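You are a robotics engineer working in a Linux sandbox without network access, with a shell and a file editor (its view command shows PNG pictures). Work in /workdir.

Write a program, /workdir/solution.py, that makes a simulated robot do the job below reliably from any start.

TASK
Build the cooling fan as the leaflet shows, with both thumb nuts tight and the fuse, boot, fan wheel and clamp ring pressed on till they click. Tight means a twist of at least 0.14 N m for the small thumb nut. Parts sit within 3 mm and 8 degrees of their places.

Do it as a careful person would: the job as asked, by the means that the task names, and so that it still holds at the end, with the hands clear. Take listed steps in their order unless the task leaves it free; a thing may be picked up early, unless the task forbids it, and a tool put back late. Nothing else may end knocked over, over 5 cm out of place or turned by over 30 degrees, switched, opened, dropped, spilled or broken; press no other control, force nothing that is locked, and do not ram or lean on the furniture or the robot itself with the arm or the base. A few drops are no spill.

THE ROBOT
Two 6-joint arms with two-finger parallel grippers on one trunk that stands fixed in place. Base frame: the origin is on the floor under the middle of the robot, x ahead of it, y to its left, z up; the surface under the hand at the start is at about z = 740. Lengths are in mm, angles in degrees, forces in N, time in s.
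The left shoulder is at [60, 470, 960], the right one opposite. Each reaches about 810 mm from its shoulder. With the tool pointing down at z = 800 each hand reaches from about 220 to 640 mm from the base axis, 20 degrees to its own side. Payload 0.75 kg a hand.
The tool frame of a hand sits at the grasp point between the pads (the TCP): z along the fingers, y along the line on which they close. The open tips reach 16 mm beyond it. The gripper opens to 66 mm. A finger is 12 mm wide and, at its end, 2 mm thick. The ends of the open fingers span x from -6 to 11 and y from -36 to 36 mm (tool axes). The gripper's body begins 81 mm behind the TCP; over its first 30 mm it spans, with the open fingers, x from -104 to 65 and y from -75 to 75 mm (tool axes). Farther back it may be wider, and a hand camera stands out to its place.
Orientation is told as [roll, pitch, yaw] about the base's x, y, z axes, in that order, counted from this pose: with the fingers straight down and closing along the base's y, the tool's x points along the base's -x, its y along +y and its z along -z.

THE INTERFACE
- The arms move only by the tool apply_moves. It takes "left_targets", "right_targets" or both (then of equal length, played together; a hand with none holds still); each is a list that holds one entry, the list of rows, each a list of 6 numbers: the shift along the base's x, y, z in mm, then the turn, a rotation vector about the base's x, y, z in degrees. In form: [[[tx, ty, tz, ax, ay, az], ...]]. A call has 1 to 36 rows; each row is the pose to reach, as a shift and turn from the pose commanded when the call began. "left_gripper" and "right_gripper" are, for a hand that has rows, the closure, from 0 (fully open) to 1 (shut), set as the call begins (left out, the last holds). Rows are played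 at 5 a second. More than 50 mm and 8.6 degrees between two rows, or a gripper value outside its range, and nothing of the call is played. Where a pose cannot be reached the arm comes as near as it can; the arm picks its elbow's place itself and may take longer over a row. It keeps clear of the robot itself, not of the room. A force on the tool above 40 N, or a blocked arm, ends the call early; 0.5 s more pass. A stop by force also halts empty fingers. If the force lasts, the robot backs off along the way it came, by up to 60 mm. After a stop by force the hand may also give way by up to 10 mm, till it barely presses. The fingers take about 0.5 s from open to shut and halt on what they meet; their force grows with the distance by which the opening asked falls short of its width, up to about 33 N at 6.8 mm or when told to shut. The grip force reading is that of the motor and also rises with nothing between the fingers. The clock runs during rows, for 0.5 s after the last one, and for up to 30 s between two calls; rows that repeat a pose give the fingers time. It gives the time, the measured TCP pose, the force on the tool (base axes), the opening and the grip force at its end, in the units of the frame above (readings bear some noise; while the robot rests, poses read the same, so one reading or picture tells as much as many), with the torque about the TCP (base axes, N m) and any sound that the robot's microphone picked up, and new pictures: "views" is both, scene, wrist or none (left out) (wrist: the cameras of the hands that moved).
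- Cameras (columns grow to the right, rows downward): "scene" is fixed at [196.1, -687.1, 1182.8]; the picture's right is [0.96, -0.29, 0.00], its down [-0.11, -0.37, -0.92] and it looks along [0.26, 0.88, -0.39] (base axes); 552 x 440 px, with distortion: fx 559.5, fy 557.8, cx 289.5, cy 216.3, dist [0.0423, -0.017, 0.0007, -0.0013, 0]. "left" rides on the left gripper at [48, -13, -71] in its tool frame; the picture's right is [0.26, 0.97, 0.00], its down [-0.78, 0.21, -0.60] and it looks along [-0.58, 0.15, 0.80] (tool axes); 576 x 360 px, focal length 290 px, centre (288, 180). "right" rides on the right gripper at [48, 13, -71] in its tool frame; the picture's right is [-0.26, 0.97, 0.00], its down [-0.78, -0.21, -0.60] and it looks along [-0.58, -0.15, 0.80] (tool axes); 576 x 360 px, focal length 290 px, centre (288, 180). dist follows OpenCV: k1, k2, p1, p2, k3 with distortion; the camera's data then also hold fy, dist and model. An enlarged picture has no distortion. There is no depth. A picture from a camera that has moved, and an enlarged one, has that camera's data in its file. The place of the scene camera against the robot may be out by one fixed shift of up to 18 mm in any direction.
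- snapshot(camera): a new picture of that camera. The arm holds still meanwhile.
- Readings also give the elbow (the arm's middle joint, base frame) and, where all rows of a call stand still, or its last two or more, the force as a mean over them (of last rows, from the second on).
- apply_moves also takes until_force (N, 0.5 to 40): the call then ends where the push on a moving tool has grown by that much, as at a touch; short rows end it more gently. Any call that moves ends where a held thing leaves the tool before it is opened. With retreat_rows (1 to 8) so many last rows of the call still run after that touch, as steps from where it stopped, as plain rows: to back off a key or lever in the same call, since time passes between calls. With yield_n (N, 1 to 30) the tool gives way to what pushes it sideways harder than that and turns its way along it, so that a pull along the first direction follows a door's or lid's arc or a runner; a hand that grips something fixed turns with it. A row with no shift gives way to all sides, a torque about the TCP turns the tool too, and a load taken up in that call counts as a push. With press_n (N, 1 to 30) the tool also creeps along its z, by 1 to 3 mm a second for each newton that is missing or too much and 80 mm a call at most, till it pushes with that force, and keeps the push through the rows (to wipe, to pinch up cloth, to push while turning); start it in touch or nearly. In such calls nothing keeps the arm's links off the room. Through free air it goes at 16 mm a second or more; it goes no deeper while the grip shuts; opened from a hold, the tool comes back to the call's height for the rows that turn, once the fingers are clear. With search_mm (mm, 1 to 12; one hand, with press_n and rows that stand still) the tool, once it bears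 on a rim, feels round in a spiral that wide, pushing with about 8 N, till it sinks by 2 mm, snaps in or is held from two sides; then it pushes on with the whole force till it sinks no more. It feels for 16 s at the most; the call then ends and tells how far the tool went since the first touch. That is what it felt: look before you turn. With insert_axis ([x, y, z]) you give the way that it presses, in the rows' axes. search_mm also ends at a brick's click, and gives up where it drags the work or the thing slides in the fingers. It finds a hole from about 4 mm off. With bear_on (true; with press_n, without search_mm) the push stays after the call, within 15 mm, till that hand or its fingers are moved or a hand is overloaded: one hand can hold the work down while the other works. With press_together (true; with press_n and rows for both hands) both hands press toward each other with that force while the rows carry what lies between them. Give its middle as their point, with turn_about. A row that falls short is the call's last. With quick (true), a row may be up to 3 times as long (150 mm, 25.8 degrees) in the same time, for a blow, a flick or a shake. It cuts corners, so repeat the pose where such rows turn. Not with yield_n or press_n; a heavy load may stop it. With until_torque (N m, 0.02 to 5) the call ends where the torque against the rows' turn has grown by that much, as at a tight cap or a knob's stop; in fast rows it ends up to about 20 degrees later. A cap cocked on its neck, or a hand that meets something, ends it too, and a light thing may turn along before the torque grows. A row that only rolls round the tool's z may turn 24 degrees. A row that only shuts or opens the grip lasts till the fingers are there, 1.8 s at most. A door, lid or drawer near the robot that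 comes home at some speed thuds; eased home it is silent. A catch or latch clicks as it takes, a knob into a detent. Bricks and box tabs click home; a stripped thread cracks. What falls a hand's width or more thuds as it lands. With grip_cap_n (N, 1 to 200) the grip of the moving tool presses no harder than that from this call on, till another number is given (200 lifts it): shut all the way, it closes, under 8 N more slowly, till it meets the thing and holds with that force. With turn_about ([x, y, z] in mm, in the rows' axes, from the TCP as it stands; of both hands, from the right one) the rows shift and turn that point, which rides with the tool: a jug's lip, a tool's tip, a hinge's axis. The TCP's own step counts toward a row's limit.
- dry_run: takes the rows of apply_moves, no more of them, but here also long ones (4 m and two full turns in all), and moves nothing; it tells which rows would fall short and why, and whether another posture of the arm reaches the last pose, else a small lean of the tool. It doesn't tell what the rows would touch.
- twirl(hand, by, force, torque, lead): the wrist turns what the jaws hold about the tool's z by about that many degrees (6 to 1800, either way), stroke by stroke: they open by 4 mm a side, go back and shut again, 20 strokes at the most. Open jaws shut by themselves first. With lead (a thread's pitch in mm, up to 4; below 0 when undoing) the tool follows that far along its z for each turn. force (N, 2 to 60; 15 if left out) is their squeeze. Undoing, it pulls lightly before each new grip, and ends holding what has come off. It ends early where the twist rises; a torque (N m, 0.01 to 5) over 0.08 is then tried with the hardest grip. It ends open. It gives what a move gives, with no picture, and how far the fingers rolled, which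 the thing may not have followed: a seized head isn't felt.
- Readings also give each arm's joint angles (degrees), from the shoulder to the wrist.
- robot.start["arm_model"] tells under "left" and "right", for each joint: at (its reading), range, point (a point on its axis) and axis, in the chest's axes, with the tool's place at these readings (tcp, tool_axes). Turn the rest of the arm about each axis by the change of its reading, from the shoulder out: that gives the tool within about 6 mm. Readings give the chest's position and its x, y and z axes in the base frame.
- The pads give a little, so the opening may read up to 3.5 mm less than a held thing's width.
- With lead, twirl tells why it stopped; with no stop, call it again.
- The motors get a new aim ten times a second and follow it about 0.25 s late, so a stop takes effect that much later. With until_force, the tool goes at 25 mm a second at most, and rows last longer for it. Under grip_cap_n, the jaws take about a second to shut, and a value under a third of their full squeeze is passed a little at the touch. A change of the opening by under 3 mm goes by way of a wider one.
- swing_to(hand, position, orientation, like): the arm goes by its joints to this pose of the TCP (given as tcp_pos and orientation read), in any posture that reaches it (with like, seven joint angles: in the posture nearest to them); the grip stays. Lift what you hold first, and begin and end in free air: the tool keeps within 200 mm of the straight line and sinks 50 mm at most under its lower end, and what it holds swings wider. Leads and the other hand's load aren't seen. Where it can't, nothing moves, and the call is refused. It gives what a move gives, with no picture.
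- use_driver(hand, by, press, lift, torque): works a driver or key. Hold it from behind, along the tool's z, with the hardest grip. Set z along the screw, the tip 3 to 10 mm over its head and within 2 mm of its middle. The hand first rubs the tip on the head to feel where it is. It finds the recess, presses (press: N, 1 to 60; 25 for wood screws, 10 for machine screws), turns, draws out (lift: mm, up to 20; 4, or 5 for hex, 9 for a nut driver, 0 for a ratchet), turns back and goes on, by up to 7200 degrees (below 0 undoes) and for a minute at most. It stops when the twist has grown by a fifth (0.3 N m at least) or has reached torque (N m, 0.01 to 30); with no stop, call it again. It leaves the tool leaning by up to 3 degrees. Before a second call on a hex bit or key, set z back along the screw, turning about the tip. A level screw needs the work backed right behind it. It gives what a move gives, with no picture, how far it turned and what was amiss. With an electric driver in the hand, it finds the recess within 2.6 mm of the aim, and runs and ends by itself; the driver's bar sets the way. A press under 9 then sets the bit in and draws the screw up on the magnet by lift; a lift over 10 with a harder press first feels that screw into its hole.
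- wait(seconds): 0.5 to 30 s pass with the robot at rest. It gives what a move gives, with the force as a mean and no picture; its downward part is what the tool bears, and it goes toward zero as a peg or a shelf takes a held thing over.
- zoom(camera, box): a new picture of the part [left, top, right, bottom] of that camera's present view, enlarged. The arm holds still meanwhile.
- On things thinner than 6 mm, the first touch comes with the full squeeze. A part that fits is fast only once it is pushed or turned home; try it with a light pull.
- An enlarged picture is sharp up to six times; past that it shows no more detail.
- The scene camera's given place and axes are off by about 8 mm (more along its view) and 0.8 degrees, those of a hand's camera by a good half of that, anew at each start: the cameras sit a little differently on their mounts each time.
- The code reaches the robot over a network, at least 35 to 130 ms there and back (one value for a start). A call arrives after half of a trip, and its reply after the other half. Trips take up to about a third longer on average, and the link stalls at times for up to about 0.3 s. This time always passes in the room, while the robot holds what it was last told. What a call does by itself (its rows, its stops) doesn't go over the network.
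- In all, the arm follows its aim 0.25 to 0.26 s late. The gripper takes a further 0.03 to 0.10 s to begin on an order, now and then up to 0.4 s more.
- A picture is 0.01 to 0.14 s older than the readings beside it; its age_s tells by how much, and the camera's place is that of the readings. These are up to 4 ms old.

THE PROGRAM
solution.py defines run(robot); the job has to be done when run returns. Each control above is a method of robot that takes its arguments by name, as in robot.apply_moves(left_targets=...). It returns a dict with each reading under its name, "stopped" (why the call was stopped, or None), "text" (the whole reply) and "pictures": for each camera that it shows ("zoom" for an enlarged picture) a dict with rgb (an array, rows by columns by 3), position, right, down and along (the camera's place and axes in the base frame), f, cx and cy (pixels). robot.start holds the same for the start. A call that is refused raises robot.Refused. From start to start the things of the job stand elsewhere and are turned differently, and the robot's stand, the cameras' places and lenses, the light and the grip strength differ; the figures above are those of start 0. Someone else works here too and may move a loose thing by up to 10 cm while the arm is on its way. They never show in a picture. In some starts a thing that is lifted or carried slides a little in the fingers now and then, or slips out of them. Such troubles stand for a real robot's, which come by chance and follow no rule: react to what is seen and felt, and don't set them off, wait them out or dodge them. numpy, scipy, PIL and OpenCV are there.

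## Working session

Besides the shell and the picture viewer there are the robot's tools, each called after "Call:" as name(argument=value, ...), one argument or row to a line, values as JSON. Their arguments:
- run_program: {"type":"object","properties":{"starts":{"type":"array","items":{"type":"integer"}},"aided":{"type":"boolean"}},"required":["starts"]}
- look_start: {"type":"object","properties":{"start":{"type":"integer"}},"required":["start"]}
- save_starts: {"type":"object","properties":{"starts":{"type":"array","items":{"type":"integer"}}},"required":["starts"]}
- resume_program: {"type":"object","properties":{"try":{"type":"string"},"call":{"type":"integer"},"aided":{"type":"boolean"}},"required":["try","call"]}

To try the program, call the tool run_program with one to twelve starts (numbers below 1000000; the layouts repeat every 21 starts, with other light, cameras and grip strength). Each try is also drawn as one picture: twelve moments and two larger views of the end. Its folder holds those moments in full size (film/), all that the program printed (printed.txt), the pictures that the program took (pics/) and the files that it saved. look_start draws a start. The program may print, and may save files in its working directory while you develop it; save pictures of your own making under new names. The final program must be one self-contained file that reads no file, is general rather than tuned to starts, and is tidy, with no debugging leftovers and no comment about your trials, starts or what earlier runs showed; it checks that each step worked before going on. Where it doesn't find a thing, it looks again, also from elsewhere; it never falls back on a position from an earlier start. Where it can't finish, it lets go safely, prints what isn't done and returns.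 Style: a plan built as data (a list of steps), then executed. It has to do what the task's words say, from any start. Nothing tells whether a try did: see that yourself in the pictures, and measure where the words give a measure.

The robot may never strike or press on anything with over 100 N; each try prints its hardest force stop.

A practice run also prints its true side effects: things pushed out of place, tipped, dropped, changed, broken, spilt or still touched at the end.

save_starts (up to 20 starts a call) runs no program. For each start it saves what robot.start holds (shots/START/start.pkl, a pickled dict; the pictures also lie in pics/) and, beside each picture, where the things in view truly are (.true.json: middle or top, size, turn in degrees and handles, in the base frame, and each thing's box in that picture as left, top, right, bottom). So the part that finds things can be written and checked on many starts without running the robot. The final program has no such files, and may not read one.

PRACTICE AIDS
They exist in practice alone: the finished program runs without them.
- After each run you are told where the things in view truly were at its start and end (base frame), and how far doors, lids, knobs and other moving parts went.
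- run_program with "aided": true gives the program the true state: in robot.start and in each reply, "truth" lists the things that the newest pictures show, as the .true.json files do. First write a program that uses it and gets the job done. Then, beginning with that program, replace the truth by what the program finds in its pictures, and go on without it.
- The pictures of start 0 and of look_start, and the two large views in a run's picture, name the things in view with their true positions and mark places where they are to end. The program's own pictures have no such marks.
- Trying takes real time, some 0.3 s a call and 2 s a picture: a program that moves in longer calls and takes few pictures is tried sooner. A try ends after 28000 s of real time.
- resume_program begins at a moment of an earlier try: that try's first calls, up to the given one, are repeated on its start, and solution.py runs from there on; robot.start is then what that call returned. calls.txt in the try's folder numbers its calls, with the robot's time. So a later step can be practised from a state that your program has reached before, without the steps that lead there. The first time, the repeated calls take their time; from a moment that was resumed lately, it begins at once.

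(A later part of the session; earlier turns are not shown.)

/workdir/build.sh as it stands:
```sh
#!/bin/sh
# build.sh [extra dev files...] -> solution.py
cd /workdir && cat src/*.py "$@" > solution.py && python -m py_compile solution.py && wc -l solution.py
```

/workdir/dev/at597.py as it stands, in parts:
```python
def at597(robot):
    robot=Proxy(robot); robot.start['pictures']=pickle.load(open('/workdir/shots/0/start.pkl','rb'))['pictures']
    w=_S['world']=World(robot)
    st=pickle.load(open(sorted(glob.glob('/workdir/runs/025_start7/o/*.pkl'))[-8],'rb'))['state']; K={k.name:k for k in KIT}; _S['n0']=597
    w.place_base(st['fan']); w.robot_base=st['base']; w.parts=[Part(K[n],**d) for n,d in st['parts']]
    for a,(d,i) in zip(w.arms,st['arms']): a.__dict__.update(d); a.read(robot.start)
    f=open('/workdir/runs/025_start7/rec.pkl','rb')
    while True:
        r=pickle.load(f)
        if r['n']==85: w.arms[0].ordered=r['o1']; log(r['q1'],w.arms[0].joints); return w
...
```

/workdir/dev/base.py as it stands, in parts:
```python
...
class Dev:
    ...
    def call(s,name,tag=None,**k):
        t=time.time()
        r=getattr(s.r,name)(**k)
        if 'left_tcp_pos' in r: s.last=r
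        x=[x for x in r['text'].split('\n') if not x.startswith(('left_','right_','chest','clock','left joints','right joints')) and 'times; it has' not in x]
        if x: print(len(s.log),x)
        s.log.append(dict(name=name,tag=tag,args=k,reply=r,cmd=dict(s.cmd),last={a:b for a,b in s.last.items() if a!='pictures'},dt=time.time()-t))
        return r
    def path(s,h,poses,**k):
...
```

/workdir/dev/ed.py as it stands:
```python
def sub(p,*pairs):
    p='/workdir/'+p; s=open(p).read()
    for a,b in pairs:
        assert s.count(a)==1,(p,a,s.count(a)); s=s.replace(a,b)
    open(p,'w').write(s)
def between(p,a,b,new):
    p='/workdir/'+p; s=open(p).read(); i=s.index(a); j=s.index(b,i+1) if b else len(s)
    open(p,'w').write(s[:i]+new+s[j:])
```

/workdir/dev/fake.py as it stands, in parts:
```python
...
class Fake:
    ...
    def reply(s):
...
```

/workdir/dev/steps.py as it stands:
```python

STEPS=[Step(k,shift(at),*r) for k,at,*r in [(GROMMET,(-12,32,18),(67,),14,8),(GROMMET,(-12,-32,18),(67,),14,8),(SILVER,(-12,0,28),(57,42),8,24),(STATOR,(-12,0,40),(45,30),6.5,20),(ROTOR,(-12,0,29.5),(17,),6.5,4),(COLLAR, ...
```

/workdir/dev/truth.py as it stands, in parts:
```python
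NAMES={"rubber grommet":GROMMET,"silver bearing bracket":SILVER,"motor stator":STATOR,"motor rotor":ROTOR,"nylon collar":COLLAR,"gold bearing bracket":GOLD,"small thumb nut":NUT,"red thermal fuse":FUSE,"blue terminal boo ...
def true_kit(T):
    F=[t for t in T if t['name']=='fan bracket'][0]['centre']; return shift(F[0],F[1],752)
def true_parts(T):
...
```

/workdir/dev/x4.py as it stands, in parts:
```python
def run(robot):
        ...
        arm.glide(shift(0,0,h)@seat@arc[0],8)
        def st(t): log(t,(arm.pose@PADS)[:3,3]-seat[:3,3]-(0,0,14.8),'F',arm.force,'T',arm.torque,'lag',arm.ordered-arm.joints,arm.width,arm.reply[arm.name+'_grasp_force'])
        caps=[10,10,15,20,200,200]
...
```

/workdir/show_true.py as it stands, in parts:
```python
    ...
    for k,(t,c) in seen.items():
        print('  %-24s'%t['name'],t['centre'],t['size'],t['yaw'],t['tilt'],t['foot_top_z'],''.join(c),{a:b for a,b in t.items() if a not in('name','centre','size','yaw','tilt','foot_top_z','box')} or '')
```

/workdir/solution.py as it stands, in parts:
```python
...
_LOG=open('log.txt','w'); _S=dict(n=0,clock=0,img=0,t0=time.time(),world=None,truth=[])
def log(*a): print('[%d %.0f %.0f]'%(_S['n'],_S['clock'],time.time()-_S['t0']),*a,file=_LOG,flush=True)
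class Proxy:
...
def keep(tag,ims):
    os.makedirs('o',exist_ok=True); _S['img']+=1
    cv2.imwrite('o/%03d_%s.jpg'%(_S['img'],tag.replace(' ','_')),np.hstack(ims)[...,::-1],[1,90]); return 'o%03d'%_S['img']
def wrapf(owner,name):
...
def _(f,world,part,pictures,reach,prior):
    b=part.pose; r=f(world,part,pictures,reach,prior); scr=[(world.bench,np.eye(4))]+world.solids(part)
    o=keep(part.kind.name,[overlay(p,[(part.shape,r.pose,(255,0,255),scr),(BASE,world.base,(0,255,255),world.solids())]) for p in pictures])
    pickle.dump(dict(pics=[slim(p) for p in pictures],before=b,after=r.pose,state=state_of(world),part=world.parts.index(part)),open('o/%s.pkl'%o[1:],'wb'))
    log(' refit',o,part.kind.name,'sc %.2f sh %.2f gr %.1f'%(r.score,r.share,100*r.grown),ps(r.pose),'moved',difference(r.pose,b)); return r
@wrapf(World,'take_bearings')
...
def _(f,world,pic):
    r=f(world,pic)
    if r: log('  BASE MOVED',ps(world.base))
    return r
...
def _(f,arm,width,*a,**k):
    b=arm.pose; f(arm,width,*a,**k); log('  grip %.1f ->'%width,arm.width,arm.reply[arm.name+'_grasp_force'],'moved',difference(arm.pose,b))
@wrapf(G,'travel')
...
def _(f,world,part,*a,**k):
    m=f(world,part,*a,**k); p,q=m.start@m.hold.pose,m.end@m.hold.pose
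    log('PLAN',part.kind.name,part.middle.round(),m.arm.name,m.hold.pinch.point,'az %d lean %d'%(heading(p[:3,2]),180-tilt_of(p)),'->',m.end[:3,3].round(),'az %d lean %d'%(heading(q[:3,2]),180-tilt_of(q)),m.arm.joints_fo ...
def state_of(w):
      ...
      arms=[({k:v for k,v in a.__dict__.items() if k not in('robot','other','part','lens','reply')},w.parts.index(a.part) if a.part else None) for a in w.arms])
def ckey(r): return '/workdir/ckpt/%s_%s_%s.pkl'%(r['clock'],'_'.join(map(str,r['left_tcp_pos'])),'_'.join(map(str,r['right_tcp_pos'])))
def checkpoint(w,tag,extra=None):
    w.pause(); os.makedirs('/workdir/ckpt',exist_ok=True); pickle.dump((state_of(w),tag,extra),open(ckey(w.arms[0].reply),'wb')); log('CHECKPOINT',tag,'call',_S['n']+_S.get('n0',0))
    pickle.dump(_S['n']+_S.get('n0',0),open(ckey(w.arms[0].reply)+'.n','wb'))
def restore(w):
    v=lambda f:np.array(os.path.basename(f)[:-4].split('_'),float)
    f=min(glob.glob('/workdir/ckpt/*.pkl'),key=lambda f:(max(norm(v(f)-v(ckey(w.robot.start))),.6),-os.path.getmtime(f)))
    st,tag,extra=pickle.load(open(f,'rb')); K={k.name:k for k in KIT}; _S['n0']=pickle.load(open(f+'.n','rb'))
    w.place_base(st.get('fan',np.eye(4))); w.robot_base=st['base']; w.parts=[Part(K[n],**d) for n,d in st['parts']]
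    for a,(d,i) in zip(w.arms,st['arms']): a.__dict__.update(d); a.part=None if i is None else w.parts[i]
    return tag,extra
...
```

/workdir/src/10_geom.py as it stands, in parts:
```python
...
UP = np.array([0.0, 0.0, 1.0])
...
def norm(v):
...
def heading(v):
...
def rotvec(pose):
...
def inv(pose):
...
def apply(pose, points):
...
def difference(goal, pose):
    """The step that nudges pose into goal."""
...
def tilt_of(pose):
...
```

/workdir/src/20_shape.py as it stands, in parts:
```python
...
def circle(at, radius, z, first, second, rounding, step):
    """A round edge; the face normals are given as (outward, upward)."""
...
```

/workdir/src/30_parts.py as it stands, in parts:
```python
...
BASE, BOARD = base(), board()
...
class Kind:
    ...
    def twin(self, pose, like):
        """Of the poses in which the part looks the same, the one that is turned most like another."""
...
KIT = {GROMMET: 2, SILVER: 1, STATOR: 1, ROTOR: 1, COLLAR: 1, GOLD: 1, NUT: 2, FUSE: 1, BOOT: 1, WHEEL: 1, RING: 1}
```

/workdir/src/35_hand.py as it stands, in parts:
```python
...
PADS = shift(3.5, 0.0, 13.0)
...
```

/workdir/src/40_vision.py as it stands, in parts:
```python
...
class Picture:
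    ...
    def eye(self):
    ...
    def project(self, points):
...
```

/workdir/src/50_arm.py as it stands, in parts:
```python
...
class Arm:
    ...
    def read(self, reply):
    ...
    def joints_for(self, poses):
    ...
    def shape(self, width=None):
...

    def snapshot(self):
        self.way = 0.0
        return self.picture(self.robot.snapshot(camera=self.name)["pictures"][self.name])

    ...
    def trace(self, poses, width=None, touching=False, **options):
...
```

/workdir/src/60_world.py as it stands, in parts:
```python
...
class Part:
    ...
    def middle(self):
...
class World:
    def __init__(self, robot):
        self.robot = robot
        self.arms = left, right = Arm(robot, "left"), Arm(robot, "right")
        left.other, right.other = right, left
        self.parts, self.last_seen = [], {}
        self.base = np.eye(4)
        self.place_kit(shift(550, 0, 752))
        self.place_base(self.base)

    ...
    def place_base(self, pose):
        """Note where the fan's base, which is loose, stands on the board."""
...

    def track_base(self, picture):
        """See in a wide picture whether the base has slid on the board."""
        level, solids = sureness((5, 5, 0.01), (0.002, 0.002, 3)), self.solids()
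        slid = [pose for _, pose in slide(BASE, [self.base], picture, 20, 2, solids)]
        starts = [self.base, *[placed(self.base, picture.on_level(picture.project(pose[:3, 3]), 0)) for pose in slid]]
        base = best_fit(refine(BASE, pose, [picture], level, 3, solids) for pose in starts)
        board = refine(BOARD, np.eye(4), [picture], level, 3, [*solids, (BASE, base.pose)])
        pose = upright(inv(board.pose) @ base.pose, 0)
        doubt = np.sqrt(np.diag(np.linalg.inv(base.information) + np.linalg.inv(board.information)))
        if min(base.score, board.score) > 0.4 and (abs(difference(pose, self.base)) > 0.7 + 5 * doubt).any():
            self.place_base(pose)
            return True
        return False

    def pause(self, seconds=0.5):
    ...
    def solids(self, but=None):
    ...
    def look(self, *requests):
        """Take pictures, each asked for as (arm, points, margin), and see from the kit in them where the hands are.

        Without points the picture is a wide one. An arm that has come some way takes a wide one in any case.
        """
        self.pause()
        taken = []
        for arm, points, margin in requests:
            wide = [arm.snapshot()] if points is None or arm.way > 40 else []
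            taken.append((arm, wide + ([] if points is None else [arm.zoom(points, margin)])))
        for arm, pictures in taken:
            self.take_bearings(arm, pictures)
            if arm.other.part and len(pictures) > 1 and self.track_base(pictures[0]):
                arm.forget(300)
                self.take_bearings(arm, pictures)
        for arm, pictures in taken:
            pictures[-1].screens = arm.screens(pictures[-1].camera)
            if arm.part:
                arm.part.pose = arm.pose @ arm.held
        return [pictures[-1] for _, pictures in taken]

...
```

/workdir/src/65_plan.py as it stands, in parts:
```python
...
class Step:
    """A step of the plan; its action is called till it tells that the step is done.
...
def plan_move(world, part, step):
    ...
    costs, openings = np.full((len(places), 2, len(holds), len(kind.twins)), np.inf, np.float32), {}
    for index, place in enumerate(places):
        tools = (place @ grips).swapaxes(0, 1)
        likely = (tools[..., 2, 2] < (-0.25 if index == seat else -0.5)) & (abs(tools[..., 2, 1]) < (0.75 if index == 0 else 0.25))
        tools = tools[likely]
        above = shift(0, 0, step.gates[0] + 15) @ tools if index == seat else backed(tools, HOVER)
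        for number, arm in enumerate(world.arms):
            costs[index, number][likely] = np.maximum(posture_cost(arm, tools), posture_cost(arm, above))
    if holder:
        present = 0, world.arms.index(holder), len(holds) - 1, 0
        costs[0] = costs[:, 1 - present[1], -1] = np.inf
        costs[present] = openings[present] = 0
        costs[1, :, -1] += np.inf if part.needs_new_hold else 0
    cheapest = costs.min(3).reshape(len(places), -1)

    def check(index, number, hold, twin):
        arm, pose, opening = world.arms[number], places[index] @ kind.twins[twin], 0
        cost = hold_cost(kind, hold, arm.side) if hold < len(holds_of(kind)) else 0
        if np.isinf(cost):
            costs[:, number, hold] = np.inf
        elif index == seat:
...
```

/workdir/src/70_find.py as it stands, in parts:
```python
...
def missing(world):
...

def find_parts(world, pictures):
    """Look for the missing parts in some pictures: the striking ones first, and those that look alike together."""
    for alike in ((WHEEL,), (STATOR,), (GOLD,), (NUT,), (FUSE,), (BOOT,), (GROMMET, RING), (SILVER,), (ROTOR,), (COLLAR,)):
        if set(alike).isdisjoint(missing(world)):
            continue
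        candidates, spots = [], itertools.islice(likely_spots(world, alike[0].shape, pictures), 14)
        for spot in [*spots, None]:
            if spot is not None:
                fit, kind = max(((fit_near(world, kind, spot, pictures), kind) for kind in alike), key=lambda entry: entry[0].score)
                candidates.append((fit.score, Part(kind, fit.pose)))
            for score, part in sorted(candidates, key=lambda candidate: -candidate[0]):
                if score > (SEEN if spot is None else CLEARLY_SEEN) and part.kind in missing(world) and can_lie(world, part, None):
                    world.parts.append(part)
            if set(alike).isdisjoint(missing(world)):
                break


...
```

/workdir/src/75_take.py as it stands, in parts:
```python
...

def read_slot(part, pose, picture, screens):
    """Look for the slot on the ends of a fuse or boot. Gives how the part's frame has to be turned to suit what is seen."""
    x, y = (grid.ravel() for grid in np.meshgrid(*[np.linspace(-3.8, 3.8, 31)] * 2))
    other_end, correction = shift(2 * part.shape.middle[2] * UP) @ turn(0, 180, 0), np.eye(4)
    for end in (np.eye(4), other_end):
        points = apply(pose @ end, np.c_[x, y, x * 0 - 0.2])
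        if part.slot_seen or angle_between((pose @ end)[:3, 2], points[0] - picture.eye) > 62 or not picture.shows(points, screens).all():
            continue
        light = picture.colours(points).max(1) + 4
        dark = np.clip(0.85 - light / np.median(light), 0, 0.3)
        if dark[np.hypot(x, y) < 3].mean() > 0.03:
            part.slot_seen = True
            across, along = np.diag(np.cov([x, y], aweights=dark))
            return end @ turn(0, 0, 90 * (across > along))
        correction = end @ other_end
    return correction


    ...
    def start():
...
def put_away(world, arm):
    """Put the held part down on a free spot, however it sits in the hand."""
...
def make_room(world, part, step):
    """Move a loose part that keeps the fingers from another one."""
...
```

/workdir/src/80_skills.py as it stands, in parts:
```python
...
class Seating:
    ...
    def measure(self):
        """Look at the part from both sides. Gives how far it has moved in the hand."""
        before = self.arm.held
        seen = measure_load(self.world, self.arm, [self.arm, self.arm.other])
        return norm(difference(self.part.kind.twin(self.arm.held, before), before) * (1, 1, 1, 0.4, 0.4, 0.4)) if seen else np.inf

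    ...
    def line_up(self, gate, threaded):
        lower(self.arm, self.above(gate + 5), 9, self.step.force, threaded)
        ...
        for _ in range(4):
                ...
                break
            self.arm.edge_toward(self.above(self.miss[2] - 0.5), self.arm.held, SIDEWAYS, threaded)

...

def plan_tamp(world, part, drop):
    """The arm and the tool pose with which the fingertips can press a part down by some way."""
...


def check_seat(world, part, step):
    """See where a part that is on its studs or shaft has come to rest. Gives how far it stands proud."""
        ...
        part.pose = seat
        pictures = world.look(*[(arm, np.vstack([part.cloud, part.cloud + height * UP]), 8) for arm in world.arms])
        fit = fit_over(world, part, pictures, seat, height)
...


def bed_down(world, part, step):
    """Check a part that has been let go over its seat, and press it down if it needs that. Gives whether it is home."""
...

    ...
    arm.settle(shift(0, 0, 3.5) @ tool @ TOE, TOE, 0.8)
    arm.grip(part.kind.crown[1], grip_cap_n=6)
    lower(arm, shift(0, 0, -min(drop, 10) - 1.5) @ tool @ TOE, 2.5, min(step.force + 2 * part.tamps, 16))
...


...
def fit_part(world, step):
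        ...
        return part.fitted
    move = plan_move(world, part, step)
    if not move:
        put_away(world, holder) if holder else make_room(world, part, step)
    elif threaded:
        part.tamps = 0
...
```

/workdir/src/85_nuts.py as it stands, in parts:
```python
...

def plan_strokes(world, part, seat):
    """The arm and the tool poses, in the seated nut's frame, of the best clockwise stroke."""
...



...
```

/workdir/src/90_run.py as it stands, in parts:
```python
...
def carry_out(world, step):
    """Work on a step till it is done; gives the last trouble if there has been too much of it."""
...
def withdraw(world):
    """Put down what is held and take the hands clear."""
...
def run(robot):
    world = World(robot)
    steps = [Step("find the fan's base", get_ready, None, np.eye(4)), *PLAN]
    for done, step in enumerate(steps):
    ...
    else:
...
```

```bash
cd /workdir; cp dev/harness.py dev/harness_old.py; cat > dev/harness.py <<'EOF'

# ======== dev harness ========
import pickle,os,time,glob,traceback
np.set_printoptions(precision=2,suppress=True,linewidth=200)
_LOG=open('log.txt','w'); _S=dict(n=0,n0=0,clock=0,img=0,t0=time.time(),world=None,truth=[],step=0,last=None)
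def log(*a): print('[%d %.0f %.0f]'%(_S['n']+_S['n0'],_S['clock'],time.time()-_S['t0']),*a,file=_LOG,flush=True)
class Abort(BaseException): pass
class Proxy:
    def __init__(s,r): s._r=r; s.start=r.start; s.Refused=r.Refused
    def __getattr__(s,k):
        f=getattr(s._r,k)
        def g(**kw):
            if os.path.exists('/tmp/abort') or os.path.exists('abort'): raise Abort()
            _S['n']+=1; t=time.time(); r=f(**kw); _S['clock']=r.get('clock',_S['clock']); kk='pic' if k in('zoom','snapshot') else 'sim'; _S[kk]=_S.get(kk,0)+time.time()-t
            if r.get('truth'): _S['truth']=r['truth']
            if k not in('zoom','snapshot'):
                extra=[l for l in r['text'].split('\n') if not l.startswith(('clock','left_','right_','chest','left joints','right joints'))]
                if extra: log('   TEXT',k,extra)
            return r
        return g
def overlay(pic,items):
    im=(255*(pic.rgb/255.)**.7).astype(np.uint8)
    for sh,pose,col,scr in items:
        for p in trace(sh,pose,pic,scr).pixels: cv2.circle(im,(int(p[0]*16),int(p[1]*16)),12,col,-1,cv2.LINE_AA,4)
    if im.shape[1]>576:
        c=np.clip(pic.project(items[0][1][:3,3]),(288,180),pic.size-(288,180)).astype(int); im=im[c[1]-180:c[1]+180,c[0]-288:c[0]+288]
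    return im
def keep(tag,ims):
    os.makedirs('o',exist_ok=True); _S['img']+=1
    cv2.imwrite('o/%03d_%s.jpg'%(_S['img'],tag.replace(' ','_')),np.hstack(ims)[...,::-1],[1,90]); return 'o%03d'%_S['img']
def wrapf(owner,name):
    def deco(w):
        f=owner[name] if isinstance(owner,dict) else getattr(owner,name)
        g=lambda *a,**k: w(f,*a,**k)
        owner.__setitem__(name,g) if isinstance(owner,dict) else setattr(owner,name,g)
    return deco
def ps(T): return '%s tilt %.0f %s yaw %.1f'%(T[:3,3].round(1),tilt_of(T),np.degrees(T[:2,2]).round(1),heading(T[:3,0]))
def slim(p):
    q=copy.copy(p); q.smooth=None; q.fields={}; q.screens=[]; d=dict(q.__dict__); d['rgb']=cv2.imencode('.jpg',p.rgb,[1,98,cv2.IMWRITE_JPEG_SAMPLING_FACTOR,cv2.IMWRITE_JPEG_SAMPLING_FACTOR_444])[1]; return d
G=globals()
def near_truth(part,pose):
    w=_S['world']; F=[t for t in _S['truth'] if NAMES.get(t['name']) is part.kind]
    if not F or 'kit' not in _S: return ''
    mid=apply(pose,part.shape.middle); t=min(F,key=lambda t:norm(apply(_S['kit'],t['centre'])-mid))
    return 'TRUE d%s T%d z%s'%((mid-apply(_S['kit'],t['centre'])).round(),t['tilt'],np.array(t['foot_top_z'])-752)
def flush_fit():
    if _S['last']:
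        world,part,pictures,b,r,st=_S['last']; _S['last']=None; scr=[(world.bench,np.eye(4))]+world.solids(part)
        o=keep(part.kind.name,[overlay(p,[(part.shape,r.pose,(255,0,255),scr),(BASE,world.base,(0,255,255),world.solids())]) for p in pictures])
        pickle.dump(dict(pics=[slim(p) for p in pictures],before=b,after=r.pose,state=st,kind=part.kind.name,part=world.parts.index(part) if part in world.parts else None),open('o/%s.pkl'%o[1:],'wb'))
        log(' refit',o,part.kind.name,'sc %.2f sh %.2f gr %.1f'%(r.score,r.share,100*r.grown),ps(r.pose),'moved',difference(part.kind.twin(r.pose,b),b).round(1),near_truth(part,r.pose))
@wrapf(G,'refit')
def _(f,world,part,pictures,reach,prior):
    b=part.pose; r=f(world,part,pictures,reach,prior); L=_S['last']
    if L and (L[1] is not part or L[2][0] is not pictures[0]): flush_fit(); L=None
    if not L or r.score>L[4].score: _S['last']=(world,part,pictures,b,r,L[5] if L else copy.deepcopy(state_of(world)))
    return r
@wrapf(Arm,'call')
def _(f,arm,*a,**k): flush_fit(); return f(arm,*a,**k)
@wrapf(World,'take_bearings')
def _(f,world,arm,pictures):
    b=arm.pose; r=f(world,arm,pictures); log('  bearings',arm.name,r and '%.2f'%r.score,difference(arm.pose,b)); return r
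@wrapf(World,'track_base')
def _(f,world,pic):
    r=f(world,pic)
    if r: log('BASE MOVED',ps(world.base))
    return r
@wrapf(World,'lose')
def _(f,world,part): flush_fit(); log('LOST',part.kind.name,part.middle.round()); f(world,part)
@wrapf(Arm,'edge_toward')
def _(f,arm,goal,point,weights,touching=False,push=0):
    f(arm,goal,point,weights,touching,push); P=arm.pose@point; log('    edge',P[:3,3].round(1),difference(P,goal)[3:].round(1),'p%.0f F'%push,arm.force.round().astype(int),arm.width)
_REC=open('rec.pkl','wb')
@wrapf(Arm,'follow')
def _(f,arm,path,width=None,touching=False,strain=0.0,**k):
    b=dict(n=_S['n'],arm=arm.name,q0=arm.joints,o0=arm.ordered,s0=arm.slack,fr=arm.friction,path=np.array(path),touching=touching,strain=strain,part=arm.part and arm.part.kind.name)
    f(arm,path,width,touching,strain,**k); pickle.dump(dict(b,q1=arm.joints,o1=arm.ordered,F=arm.force,T=arm.torque),_REC); _REC.flush()
    if k.get('grip_cap_n')==SQUEEZE: log('   stroke w',arm.width,'T',arm.torque,'F',arm.force.round(),(arm.pose@PADS)[:3,3].round(1))
@wrapf(G,'wiggle')
def _(f,arm,push):
    f(arm,push); log('    wiggle',(arm.pose@arm.held)[:3,3].round(1),'p%.0f F'%push,arm.force.round().astype(int),arm.width)
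@wrapf(Arm,'glide')
def _(f,arm,goal,*a,**k):
    f(arm,goal,*a,**k); log('    glide',goal[:3,3].round(1),'miss',difference(arm.pose,goal).round(1),'F',arm.force.round())
@wrapf(Arm,'grip')
def _(f,arm,width,*a,**k):
    b=arm.pose; f(arm,width,*a,**k); log('  grip %.1f ->'%width,arm.width,arm.reply[arm.name+'_grasp_force'],'moved',difference(arm.pose,b).round(1))
@wrapf(G,'travel')
def _(f,world,arm,goal,*a,**k):
    r=f(world,arm,goal,*a,**k); log('  travel',arm.name,goal.round(),r); return r
@wrapf(G,'plan_move')
def _(f,world,part,*a,**k):
    flush_fit(); t=time.time(); m=f(world,part,*a,**k)
    if not m: log('PLAN NONE',part.kind.name,ps(part.pose)); pickle.dump(state_of(world),open('noway%d.pkl'%_S['n'],'wb')); return m
    p,q=m.start@m.hold.pose,m.end@m.hold.pose
    log('PLAN',part.kind.name,part.middle.round(),'T%.0f'%tilt_of(part.pose),m.arm.name,m.hold.pinch.point,'az %d lean %d'%(heading(p[:3,2]),180-tilt_of(p)),'->',m.end[:3,3].round(),'T%.0f'%tilt_of(m.end),'az %d lean %d'%(heading(q[:3,2]),180-tilt_of(q)),m.arm.joints_for(q).round(),m.let_go,'%.1fs'%(time.time()-t)); return m
@wrapf(G,'find_parts')
def _(f,world,pictures):
    flush_fit(); b=list(world.parts); st=copy.deepcopy(state_of(world)); f(world,pictures)
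    pickle.dump(dict(state=st,pics=[dict(slim(p),scr=[s[1] for s in p.screens]) for p in pictures]),open('survey%d.pkl'%_S['n'],'wb'))
    log('FOUND','; '.join('%s %s T%.0f'%(p.kind.name,p.middle.round(),tilt_of(p.pose)) for p in world.parts if p not in b),'MISSING',[k.name for k in missing(world)])
@wrapf(G,'read_slot')
def _(f,part,pose,picture,screens):
    r=f(part,pose,picture,screens); flush_fit(); log(' slot',part.slot_seen,rotvec(r).round()); return r
for _n in ('check_seat','inspect','measure_load','bed_down'):
    def _w(f,*a,_n=_n,**k):
        try: r=f(*a,**k)
        finally: flush_fit()
        if r is not True and r is not np.True_: log(' '+_n,'->',r)
        return r
    wrapf(G,_n)(_w)
@wrapf(G,'plan_tamp')
def _(f,*a):
    arm,p=f(*a); log('TAMP',arm.name,'az %d lean %d'%(heading(p[:3,2]),180-tilt_of(p))); return arm,p
@wrapf(G,'plan_strokes')
def _(f,*a):
    arm,p=f(*a); log('STROKES',arm.name,len(p),'az %d..%d lean %d'%(heading(p[0][:3,2]),heading(p[-1][:3,2]),180-tilt_of(p[0]))); return arm,p
@wrapf(G,'recover')
def _(f,world):
    import sys; flush_fit(); e=sys.exc_info()[1]; log('TROUBLE',repr(e),[x.name for x in traceback.extract_tb(e.__traceback__) if x.name not in('_','<lambda>','_w')] if e else '')
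    _S['troubles']=_S.get('troubles',0)+1
    if _S['troubles']>MAX_TROUBLES: raise Abort()
    f(world)
MAX_TROUBLES=12; STOP_AT=99
def state_of(w):
    return dict(base=w.robot_base,fan=w.base,parts=[(p.kind.name,{k:v for k,v in p.__dict__.items() if k!='kind'}) for p in w.parts],last_seen={k.name:v for k,v in w.last_seen.items()},kit=_S.get('kit'),
      arms=[({k:v for k,v in a.__dict__.items() if k not in('robot','other','part','lens','reply','pinch')},w.parts.index(a.part) if a.part in w.parts else None,a.part.kind.pinches.index(a.pinch) if a.part else None) for a in w.arms])
def set_state(w,st):
    K={k.name:k for k in KIT}
    w.place_base(st['fan']); w.robot_base=st['base']; w.parts=[Part(K[n],**{k:v for k,v in d.items() if k in Part.__dataclass_fields__}) for n,d in st['parts']]; w.last_seen={K[k]:v for k,v in st['last_seen'].items()}
    for a,(d,i,j) in zip(w.arms,st['arms']):
        a.__dict__.update(d); a.part=None if i is None else w.parts[i]; a.pinch=a.part and a.part.kind.pinches[j]
def ckey(r): return '/workdir/ckpt/%s_%s_%s.pkl'%(r['clock'],'_'.join(map(str,r['left_tcp_pos'])),'_'.join(map(str,r['right_tcp_pos'])))
def checkpoint(w,tag):
    w.pause(); os.makedirs('/workdir/ckpt',exist_ok=True); pickle.dump((state_of(w),tag,_S['n']+_S['n0']),open(ckey(w.arms[0].reply),'wb')); log(' CHECKPOINT',tag)
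def restore(w):
    v=lambda f:np.array(os.path.basename(f)[:-4].split('_'),float)
    f=min(glob.glob('/workdir/ckpt/*.pkl'),key=lambda f:(max(norm(v(f)-v(ckey(w.robot.start))),.6),-os.path.getmtime(f)))
    st,tag,_S['n0']=pickle.load(open(f,'rb')); set_state(w,st); log('RESTORED',tag,'off by %.1f'%norm(v(f)-v(ckey(w.robot.start))))
    if st['kit'] is not None: _S['kit']=st['kit']
    return tag
def logged(step,i):
    def action(world,s):
        if i: checkpoint(world,i)
        return step.action(world,s)
    return replace(step,action=action)
def dev_world(robot):
    robot=Proxy(robot)
    if robot.start['clock']>0: robot.start['pictures']=pickle.load(open('/workdir/shots/0/start.pkl','rb'))['pictures']
    w=_S['world']=World(robot)
    if robot.start['clock']>0: return w,restore(w)
    if any(t['name']=='fan bracket' for t in robot.start.get('truth') or []): _S['kit']=inv(true_kit(robot.start['truth']))
    return w,0
def dev_steps(): return [Step("find the fan's base", get_ready, None, np.eye(4)), *PLAN]
def run(robot):
    w,first=dev_world(robot)
    try:
        for i,step in list(enumerate(dev_steps()))[first:STOP_AT]:
            log('STEP',i,step.task); t=carry_out(w,logged(step,i))
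            if t: log('GIVING UP',t); print('giving up',step.task,t); break
        else: log('BUILT'); print('built')
        withdraw(w)
    except Abort: print('aborted at',step.task)
    except Exception: log(traceback.format_exc()); raise
    finally: log('END sim %.0f pic %.0f cpu %.0f'%(_S.get('sim',0),_S.get('pic',0),time.process_time()))
EOF
rm -f ckpt/*; rm dev/steps.py
python - <<'EOF'
exec(open('/workdir/dev/ed.py').read())
sub('/workdir/src/80_skills.py',("""        put_away(world, holder) if holder else make_room(world, part, step)
""","""        if holder:
            put_away(world, holder)
        else:
            make_room(world, part, step)
"""))
EOF
./build.sh dev/truth.py dev/harness.py; cat /tmp/d1 /tmp/d2; cat src/30_parts.py
```

```text
2601 solution.py
43 40s lo 0.58 boot hi 0.58 clamp ring['grommet'] | 
47 31s lo 0.62 stator hi 0.49 grommet['clamp ring'] | 
4 52s lo 0 clamp ring hi 0.52 grommet['clamp ring'] | tilt collar 23/0; MISS clamp ring [-237. -305.   -8.] 0.00
56 28s lo 0.65 collar hi 0.4 grommet['clamp ring'] | 
59 35s lo 0.61 collar hi 0.48 grommet['clamp ring'] | tilt clamp ring 40/0
52 115s lo 0.59 collar hi 0.47 grommet['clamp ring'] | 
# ---------------------------------------------------------------------------
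# The kit. Its frame has the origin under the middle of the fan's base, on the board
# ---------------------------------------------------------------------------

SIDES = (1, -1)
TABLE = -12.0
AXIS_X, STUD_Y, STUD_TOP = -12.0, 32.0, 85.0
BOARD_X, BOARD_Y = (-147.0, 134.0), (-280.5, 280.5)
ROTOR_HOLDER = (68.5, 122.5)
# Brightness, redness and blueness of top faces, against those of the table, and how much the brightness varies.
TINTS = {"green": (-0.18, -0.23, -0.1, 0.2), "blue": (-0.3, -0.36, 0.48, 0.35), "red": (-0.65, 0.92, -0.07, 0.45),
         "black": (-1.0, 0.02, 0.03, 0.55), "white": (0.42, 0.04, 0.0, 0.27), "cream": (0.37, 0.05, -0.04, 0.25),
         "gold": (-0.1, 0.15, -0.63, 0.55), "brass": (-0.12, 0.23, -0.87, 0.75), "copper": (-0.35, 0.5, -0.43, 0.8),
         "iron": (-0.35, 0.0, 0.02, 0.85), "steel": (0.08, 0.02, 0.0, 0.55), "gloss": (-0.8, 0.01, 0.03, 1.1)}


def marking(at, radius, z):
    """A ring that is drawn on a level face."""
    return Piece(circle(at, radius, z, (-0.01, 1), (0, 1), 0, 1.0))


def base():
    studs = [(AXIS_X, side * STUD_Y) for side in SIDES]
    return Shape(
        block((-65, 65), (-75, 75), (2, 14), "slate", 0.3, step=3),
        block((-42.2, 50.2), (-55.1, 55.1), (12, 18), "cream", step=3),
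        block((20, 34), (-11.8, 11.8), (17, 32), "cream", step=2),
        *[tube(2.25, 18, 70, "steel", at, step=1.5) for at in studs],
        *[tube(2.5, 70, STUD_TOP, "steel", at, rounding=(0, 0.8)) for at in studs],
        *[tube(3.5, 12, 15.5, "steel", (56 * a, 66 * b), step=2) for a in SIDES for b in SIDES])


def board():
    mat = [(x, y, -0.3) for x, y in ((-144.5, -278.2), (132, -278.2), (132, 278.2), (-144.5, 278.2))]
    return Shape(
        block(BOARD_X, BOARD_Y, (TABLE - 0.5, -0.3), "green", 1.5, step=6),
        Piece(np.vstack([line(mat[i - 1], mat[i], step=6) for i in range(4)])),
        *[block((16.5, 87.5), (y - 4, y + 4), (0, 9), "wood", step=2) for y in (186, 236)],
        tube(7.7, 0, 10, "wood", ROTOR_HOLDER, bore=2.8, step=1.5),
        tube(2.4, 0, 12, "wood", (59, -201), step=1.5))


BASE, BOARD = base(), board()
# The space in which the leaflet stands, behind the board and leaning back.
LEAFLET = Shape(hull([(x + 0.45 * z, y, z) for x in (144, 400) for y in (-200, 380) for z in (-30, 400)]))


def bracket(colour, legs, bar, boss, cone):
    bush = spokes(4.3, 2)
    return Shape(
        Piece(np.zeros((0, 14)), np.c_[bush * 4.3 + boss[1] * UP, bush * 0 + UP], "brass" if cone else colour),
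        *[tube(7.5, 0, legs, colour, (0, side * STUD_Y), bore=2.8, rounding=(0.5, 0.5)) for side in SIDES],
        *[block((-6, 6), (6 * side, 28 * side), bar, colour, 0.8) for side in SIDES],
        tube(9.4, *boss, colour, bore=2.7, mouth=(0, cone), rounding=(0.5, 0.5)))


def stator():
    pieces = [block((-20, 20), (-40, 40), (0, 16), "iron", step=1.5), marking((0, 0), 15.7, 16),
              block((24, 51), (-17, 17), (-6.5, 22.5), "copper", 3, step=1.5),
              block((29, 47), (-18, 18), (22, 24), "cream", step=1.5)]
    for side in SIDES:
        pieces += [block((19, 46), (18 * side, 29 * side), (0, 16), "iron", step=1.5),
                   block((21, 54), (17.3 * side, 19 * side), (-8, 24), "cream", step=1.5),
                   block((37.6, 38.4), (8.6 * side, 13.4 * side), (24, 31), "brass"),
                   marking((0, side * STUD_Y), 3, 16)]
    return Shape(*pieces)


def blade_points(blade, outward, across):
    """Points on a blade of the fan wheel; outward and across run from 0 to 1."""
    outward, across = (grid.ravel() for grid in np.meshgrid(outward, across))
    angle = np.radians(72 * blade + (4.2 * outward - 34) * (1 - across) + (16.6 + 14 * outward) * across)
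    radius = 10 + 42 * outward
    return np.c_[radius * np.cos(angle), radius * np.sin(angle), 11 + 11.7 * across]


def wheel():
    pieces = [tube(10, 0, 32.1, "cream", rounding=(0, 0.4)), tube(6.05, 31, 41, "cream", rounding=(0, 0.8))]
    steps = np.linspace(0, 1, 17)
    for blade in range(5):
        rims = blade_points(blade, steps, 0), blade_points(blade, steps, 1), blade_points(blade, 1, steps)
        face = blade_points(blade, steps[1::2], steps[1::2])
        pieces.append(Piece(np.vstack([line(a, b, step=9) for rim in rims for a, b in zip(rim, rim[1:])]),
                            np.c_[face, face * 0 + UP], "cream"))
        pieces += [hull(blade_points(blade, span, (0, 0.5, 1)), slack=0.25) for span in ((0, 0.4), (0.4, 1))]
    return Shape(*pieces)


def rotor():
    return Shape(tube(15, 10.4, 26.8, "iron", rounding=(0.8, 0.8)), marking((0, 0), 8.9, 26.8),
                 tube(2.4, 0, 82, "steel", rounding=(0.6, 0.6)))


def nut():
    return Shape(tube(11, 9, 19.1, "brass", bore=2.8, rounding=(1.5, 1.5), step=0.8), marking((0, 0), 10.1, 19.1),
                 tube(6.5, 0, 10, "brass", bore=2.9, mouth=(1.2, 0), rounding=(0.5, 0), step=0.8))


def sleeve(radius, height, colour, bore):
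    return Shape(tube(radius, 0, height, colour, bore=bore, mouth=(1, 1), rounding=(0.6, 0.6), step=0.6))


def cap(colour):
    slot = [(1.2 * x, 2.8 * y, 0) for x, y in ((-1, -1), (1, -1), (1, 1), (-1, 1))]
    return Shape(block((-5.5, 5.5), (-5.5, 5.5), (0, 17), colour, 1, step=0.6),
                 Piece(np.vstack([line(slot[i - 1], slot[i], -UP, (0.01, 0.01, -1), step=0.6) for i in range(4)])))


@dataclass
class Pinch:
    """A place where the fingers can take a part, coming from one of some azimuths."""
    point: tuple
    width: float
    azimuths: tuple = (0,)
    cost: float = 0.0
    depth: float = 0.0


@dataclass(eq=False)
class Kind:
    """A kind of part. It looks the same in so many spins about its axis, can lie at these tilts and be propped up at others.

    The crown is the height at which the fingertips can press it down, and their opening for that.
    """
    name: str
    shape: Shape
    spins: int
    tilts: tuple
    pinches: list
    crown: tuple
    reversible: bool = False
    leans: tuple = ()
    slotted: bool = False

    def flips(self):
        return [np.eye(4), shift(2 * self.shape.middle[2] * UP) @ turn(0, 180, 0)][:1 + self.reversible]

    def twins(self):
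        return np.array([flip @ turn(0, 0, 360 * k / self.spins) for flip in self.flips for k in range(self.spins)])

    def twin(self, pose, like):
        """Of the poses in which the part looks the same, the one that is turned most like another."""
        pose = min((pose @ flip for flip in self.flips), key=lambda twin: angle_between(twin[:3, 2], like[:3, 2]))
        between = pose[:3, :3].T @ like[:3, :3]
        spin = heading((between[0, 0] + between[1, 1], between[1, 0] - between[0, 1]))
        return pose @ turn(0, 0, spin if self.spins == ROUND else spin - wrap(spin, 360 / self.spins))

    def lying(self, spot, yaw, tilt):
        """The pose of the part as it rests on a spot."""
        pose = turn(0, 0, yaw) @ turn(0, tilt, 0) @ shift(-self.shape.middle)
        return shift(spot - UP * apply(pose, self.shape.cloud)[:, 2].min()) @ pose

    def laid_flat(self, pose, floor):
        """The nearest pose in which the part rests on a level floor."""
        twins = [*self.twins, *(self.twins @ turn(0, 0, 90) if self.slotted else ())]
        ups = [pose[:3, :3] @ (turn(0, tilt, 0) @ twin)[2, :3] for tilt in self.tilts for twin in twins]
        middle = shift(apply(pose, self.shape.middle))
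        pose = middle @ swing(max(ups, key=lambda up: up[2]), UP) @ inv(middle) @ pose
        return shift(0, 0, floor - apply(pose, self.shape.cloud)[:, 2].min()) @ pose


def ground(points, margin=0.0):
    """The height of the board or the table under some points."""
    x, y = points[..., 0], points[..., 1]
    return np.where((x > BOARD_X[0] - margin) & (x < BOARD_X[1] + margin) & (abs(y) < BOARD_Y[1] + margin), 0.0, TABLE)


def boss_pinches(height):
    return [Pinch((0, 0, height), 18.8, {90 - skew, 90 + skew}, skew / 15) for skew in (0, 10, 20)]


ROUND = 24
CAP_PINCHES = [Pinch((0, 0, 11.5), 11, (0, 90)), Pinch((0, 0, 11.5), 14.8, (45, 135), 2.0)]
GROMMET = Kind("grommet", sleeve(8, 10, "black", 2.8), ROUND, (0, 90), [Pinch((0, 0, 6.5), 16)], (10, 9.5), True, (45,))
COLLAR = Kind("collar", sleeve(6.4, 8, "white", 2.8), ROUND, (0, 90), [Pinch((0, 0, 5.7), 12.8)], (8, 8.5), True, (45,))
RING = Kind("clamp ring", sleeve(9.8, 9, "gloss", 5.9), ROUND, (0, 90), [Pinch((0, 0, 6.2), 19.6)], (9, 15), True, (45,))
SILVER = Kind("silver bracket", bracket("steel", 12, (0, 8), (0, 10.5), 3.1), 2, (0, 90, 180), boss_pinches(6.7), (10.5, 13))
GOLD = Kind("gold bracket", bracket("gold", 18, (10, 18), (10, 21), 0), 2, (0, 90, 180), boss_pinches(16), (21, 12))
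FUSE = Kind("fuse", cap("red"), 2, (0, 90, 180), CAP_PINCHES, (17, 2), slotted=True)
BOOT = Kind("boot", cap("blue"), 2, (0, 90, 180), CAP_PINCHES, (17, 2), slotted=True)
WHEEL = Kind("fan wheel", wheel(), 5, (0,),
             [Pinch((0, 0, 28.5), 20, range(0, 72, 12)), Pinch((0, 0, 37.5), 12, range(0, 72, 12), 1.5)], (41, 2), leans=(18,))
STATOR = Kind("stator", stator(), 1, (-11,), [Pinch((26, 0, 21.3), 38, (0, 180))], (16, 35), leans=(5,))
ROTOR = Kind("rotor", rotor(), ROUND, (0, 90), [Pinch((0, 0, 40), 4.8, depth=2), Pinch((0, 0, 70), 4.8, depth=2)], (26.8, 14))
NUT = Kind("thumb nut", nut(), ROUND, (0, 64, 90, 180), [Pinch((0, 0, 14.8), 22)], (19.1, 11))
KIT = {GROMMET: 2, SILVER: 1, STATOR: 1, ROTOR: 1, COLLAR: 1, GOLD: 1, NUT: 2, FUSE: 1, BOOT: 1, WHEEL: 1, RING: 1}
Traceback (most recent call last):
  File "<stdin>", line 2, in <module>
  File "<string>", line 2, in sub
FileNotFoundError: [Errno 2] No such file or directory: '/workdir//workdir/src/80_skills.py'
```

```bash
cd /workdir; python - <<'EOF'
exec(open('/workdir/dev/ed.py').read())
sub('src/80_skills.py',("""        put_away(world, holder) if holder else make_room(world, part, step)
""","""        if holder:
            put_away(world, holder)
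        else:
            make_room(world, part, step)
"""))
EOF
cat dev/ed.py; ./build.sh dev/truth.py dev/harness.py; python -m pyflakes solution.py 2>&1 | head; cat /tmp/d1 /tmp/d2; ps aux | grep det1 | head -3; free -m
```

```text
def sub(p,*pairs):
    p='/workdir/'+p; s=open(p).read()
    for a,b in pairs:
        assert s.count(a)==1,(p,a,s.count(a)); s=s.replace(a,b)
    open(p,'w').write(s)
def between(p,a,b,new):
    p='/workdir/'+p; s=open(p).read(); i=s.index(a); j=s.index(b,i+1) if b else len(s)
    open(p,'w').write(s[:i]+new+s[j:])
2604 solution.py
python3.13: No module named pyflakes
43 40s lo 0.58 boot hi 0.58 clamp ring['grommet'] | 
47 31s lo 0.62 stator hi 0.49 grommet['clamp ring'] | 
4 52s lo 0 clamp ring hi 0.52 grommet['clamp ring'] | tilt collar 23/0; MISS clamp ring [-237. -305.   -8.] 0.00
56 28s lo 0.65 collar hi 0.4 grommet['clamp ring'] | 
59 35s lo 0.61 collar hi 0.48 grommet['clamp ring'] | tilt clamp ring 40/0
52 115s lo 0.59 collar hi 0.47 grommet['clamp ring'] | 
agent     7424  0.0  0.0   4320  2636 ?        S    21:29   0:00 grep det1
               total        used        free      shared  buff/cache   available
Mem:            3984        1785        2005          13         422        2199
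Swap:              0           0           0
```

```bash
cd /workdir; pkill -f det1.py; cat > dev/lint.py <<'EOF'
import ast,sys,builtins,dis,types,re
src=open('/workdir/solution.py').read(); code=compile(src,'s','exec')
defined=set(dir(builtins)); used={}
def walk(c):
    for i in dis.get_instructions(c):
        if i.opname in('STORE_NAME','STORE_GLOBAL'): defined.add(i.argval)
        if i.opname in('LOAD_GLOBAL','LOAD_NAME'): used.setdefault(i.argval,c.co_name)
    for k in c.co_consts:
        if isinstance(k,types.CodeType): walk(k)
walk(code)
print('undefined',{k:v for k,v in used.items() if k not in defined and not k.startswith('__')})
main=src.split('NAMES={')[0]; t=ast.parse(main); names=set()
for n in ast.walk(t):
    if isinstance(n,(ast.FunctionDef,ast.ClassDef)): names.add(n.name)
    if isinstance(n,ast.Name) and isinstance(n.ctx,ast.Store): names.add(n.id)
    if isinstance(n,ast.Attribute) and isinstance(n.ctx,ast.Store): names.add(n.attr)
    if isinstance(n,ast.arg): names.add(n.arg)
    if isinstance(n,ast.alias): names.add(n.asname or n.name)
print('unused',[n for n in names if len(re.findall(r'\b%s\b'%n,main))<2], 'long lines',sum(len(l)>135 for l in main.split('\n')))
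EOF
python dev/lint.py
```

```text
undefined {}
unused [] long lines 3
```

Call:
run_program(
  starts=[7,4],
  aided=true,
)

```text
start 7: the program ran to its end; ended at 935 s after 911 calls; force stops 6, the hardest at 40 N; side effects: none; picture: runs/034_start7/film.png
truly, at the start (base frame, mm): rubber grommet middle [442.0, 192.0, 757.0], turned 92.0 degrees; rubber grommet middle [485.0, 141.0, 757.0], turned 31.0 degrees; silver bearing bracket middle [605.0, 312.0, 754.0], turned 108.0 degrees; motor stator middle [399.0, 78.0, 762.0], turned 74.0 degrees; motor rotor middle [606.0, 220.0, 793.0], turned 97.0 degrees; nylon collar middle [333.0, -55.0, 744.0], turned -137.0 degrees; gold bearing bracket middle [436.0, -190.0, 762.0], turned 88.0 degrees; small thumb nut middle [507.0, -265.0, 761.0], turned 131.0 degrees; small thumb nut middle [477.0, -135.0, 761.0], turned -178.0 degrees; red thermal fuse middle [434.0, -267.0, 760.0], turned -176.0 degrees; blue terminal boot middle [579.0, -90.0, 760.0], turned -24.0 degrees; fan wheel middle [645.0, -252.0, 772.0], turned -126.0 degrees; clamp ring middle [320.0, 14.0, 744.0], turned 105.0 degrees; fan bracket middle [562.0, 10.0, 794.0], turned -90.0 degrees; fan job board middle [555.0, 10.0, 752.0], turned -90.0 degrees
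truly, at the end (base frame, mm): rubber grommet middle [541.0, -19.0, 775.0], turned -155.0 degrees; rubber grommet middle [545.0, 45.0, 775.0], turned 57.0 degrees; silver bearing bracket middle [543.0, 13.0, 786.0], turned 86.0 degrees; motor stator middle [375.0, 90.0, 758.0], turned -152.0 degrees; motor rotor middle [606.0, 220.0, 793.0], turned 97.0 degrees; nylon collar middle [333.0, -55.0, 744.0], turned -137.0 degrees; gold bearing bracket middle [436.0, -190.0, 762.0], turned 88.0 degrees; small thumb nut middle [507.0, -265.0, 761.0], turned 131.0 degrees; small thumb nut middle [477.0, -135.0, 761.0], turned -178.0 degrees; red thermal fuse middle [434.0, -267.0, 760.0], turned -176.0 degrees; blue terminal boot middle [579.0, -90.0, 760.0], turned -24.0 degrees; fan wheel middle [645.0, -252.0, 772.0], turned -126.0 degrees; clamp ring middle [320.0, 14.0, 744.0], turned 105.0 degrees; fan bracket middle [555.0, 12.0, 794.0], turned -94.0 degrees; fan job board middle [555.0, 10.0, 752.0], turned -90.0 degrees
giving up put the stator on the studs the left arm was stopped: stopped in row 9 (left hand): the force on the tool passed its limit at 40 N (the readings are from after the stop); the commanded pose is now the measured one
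aborted at put the stator on the studs

start 4: the program ran to its end; ended at 1434 s after 1245 calls; force stops 0; side effects: none; picture: runs/034_start4/film.png
truly, at the start (base frame, mm): rubber grommet middle [456.0, 188.0, 757.0], turned -16.0 degrees; rubber grommet middle [499.0, 295.0, 757.0], turned 57.0 degrees; silver bearing bracket middle [360.0, 357.0, 754.0], turned -55.0 degrees; motor stator middle [310.0, 250.0, 758.0], turned 16.0 degrees; motor rotor middle [420.0, -58.0, 793.0], turned 113.0 degrees; nylon collar middle [540.0, 201.0, 756.0], turned -108.0 degrees; gold bearing bracket middle [560.0, -103.0, 762.0], turned -90.0 degrees; small thumb nut middle [443.0, 276.0, 761.0], turned 16.0 degrees; small thumb nut middle [352.0, -70.0, 749.0], turned 61.0 degrees; red thermal fuse middle [422.0, -234.0, 748.0], turned 76.0 degrees; blue terminal boot middle [383.0, 17.0, 760.0], turned 134.0 degrees; fan wheel middle [587.0, -236.0, 761.0], turned 13.0 degrees; clamp ring middle [275.0, -245.0, 744.0], turned -126.0 degrees; fan bracket middle [512.0, 60.0, 794.0], turned -90.0 degrees; fan job board middle [505.0, 60.0, 752.0], turned -90.0 degrees
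truly, at the end (base frame, mm): rubber grommet middle [501.0, 92.0, 775.0], turned 26.0 degrees; rubber grommet middle [500.0, 28.0, 775.0], turned -22.0 degrees; silver bearing bracket middle [501.0, 60.0, 786.0], turned 90.0 degrees; motor stator middle [518.0, 60.0, 803.0], turned -90.0 degrees; motor rotor middle [501.0, 60.0, 823.0], turned 115.0 degrees; nylon collar middle [501.0, 60.0, 813.0], turned -122.0 degrees; gold bearing bracket middle [500.0, 60.0, 818.0], turned -90.0 degrees; small thumb nut middle [501.0, 92.0, 835.0], turned -34.0 degrees; small thumb nut middle [500.0, 28.0, 835.0], turned 8.0 degrees; red thermal fuse middle [539.0, 71.0, 824.0], turned 88.0 degrees; blue terminal boot middle [538.0, 49.0, 825.0], turned 86.0 degrees; fan wheel middle [501.0, 60.0, 863.0], turned 133.0 degrees; clamp ring middle [501.0, 60.0, 879.0], turned 25.0 degrees
built
```

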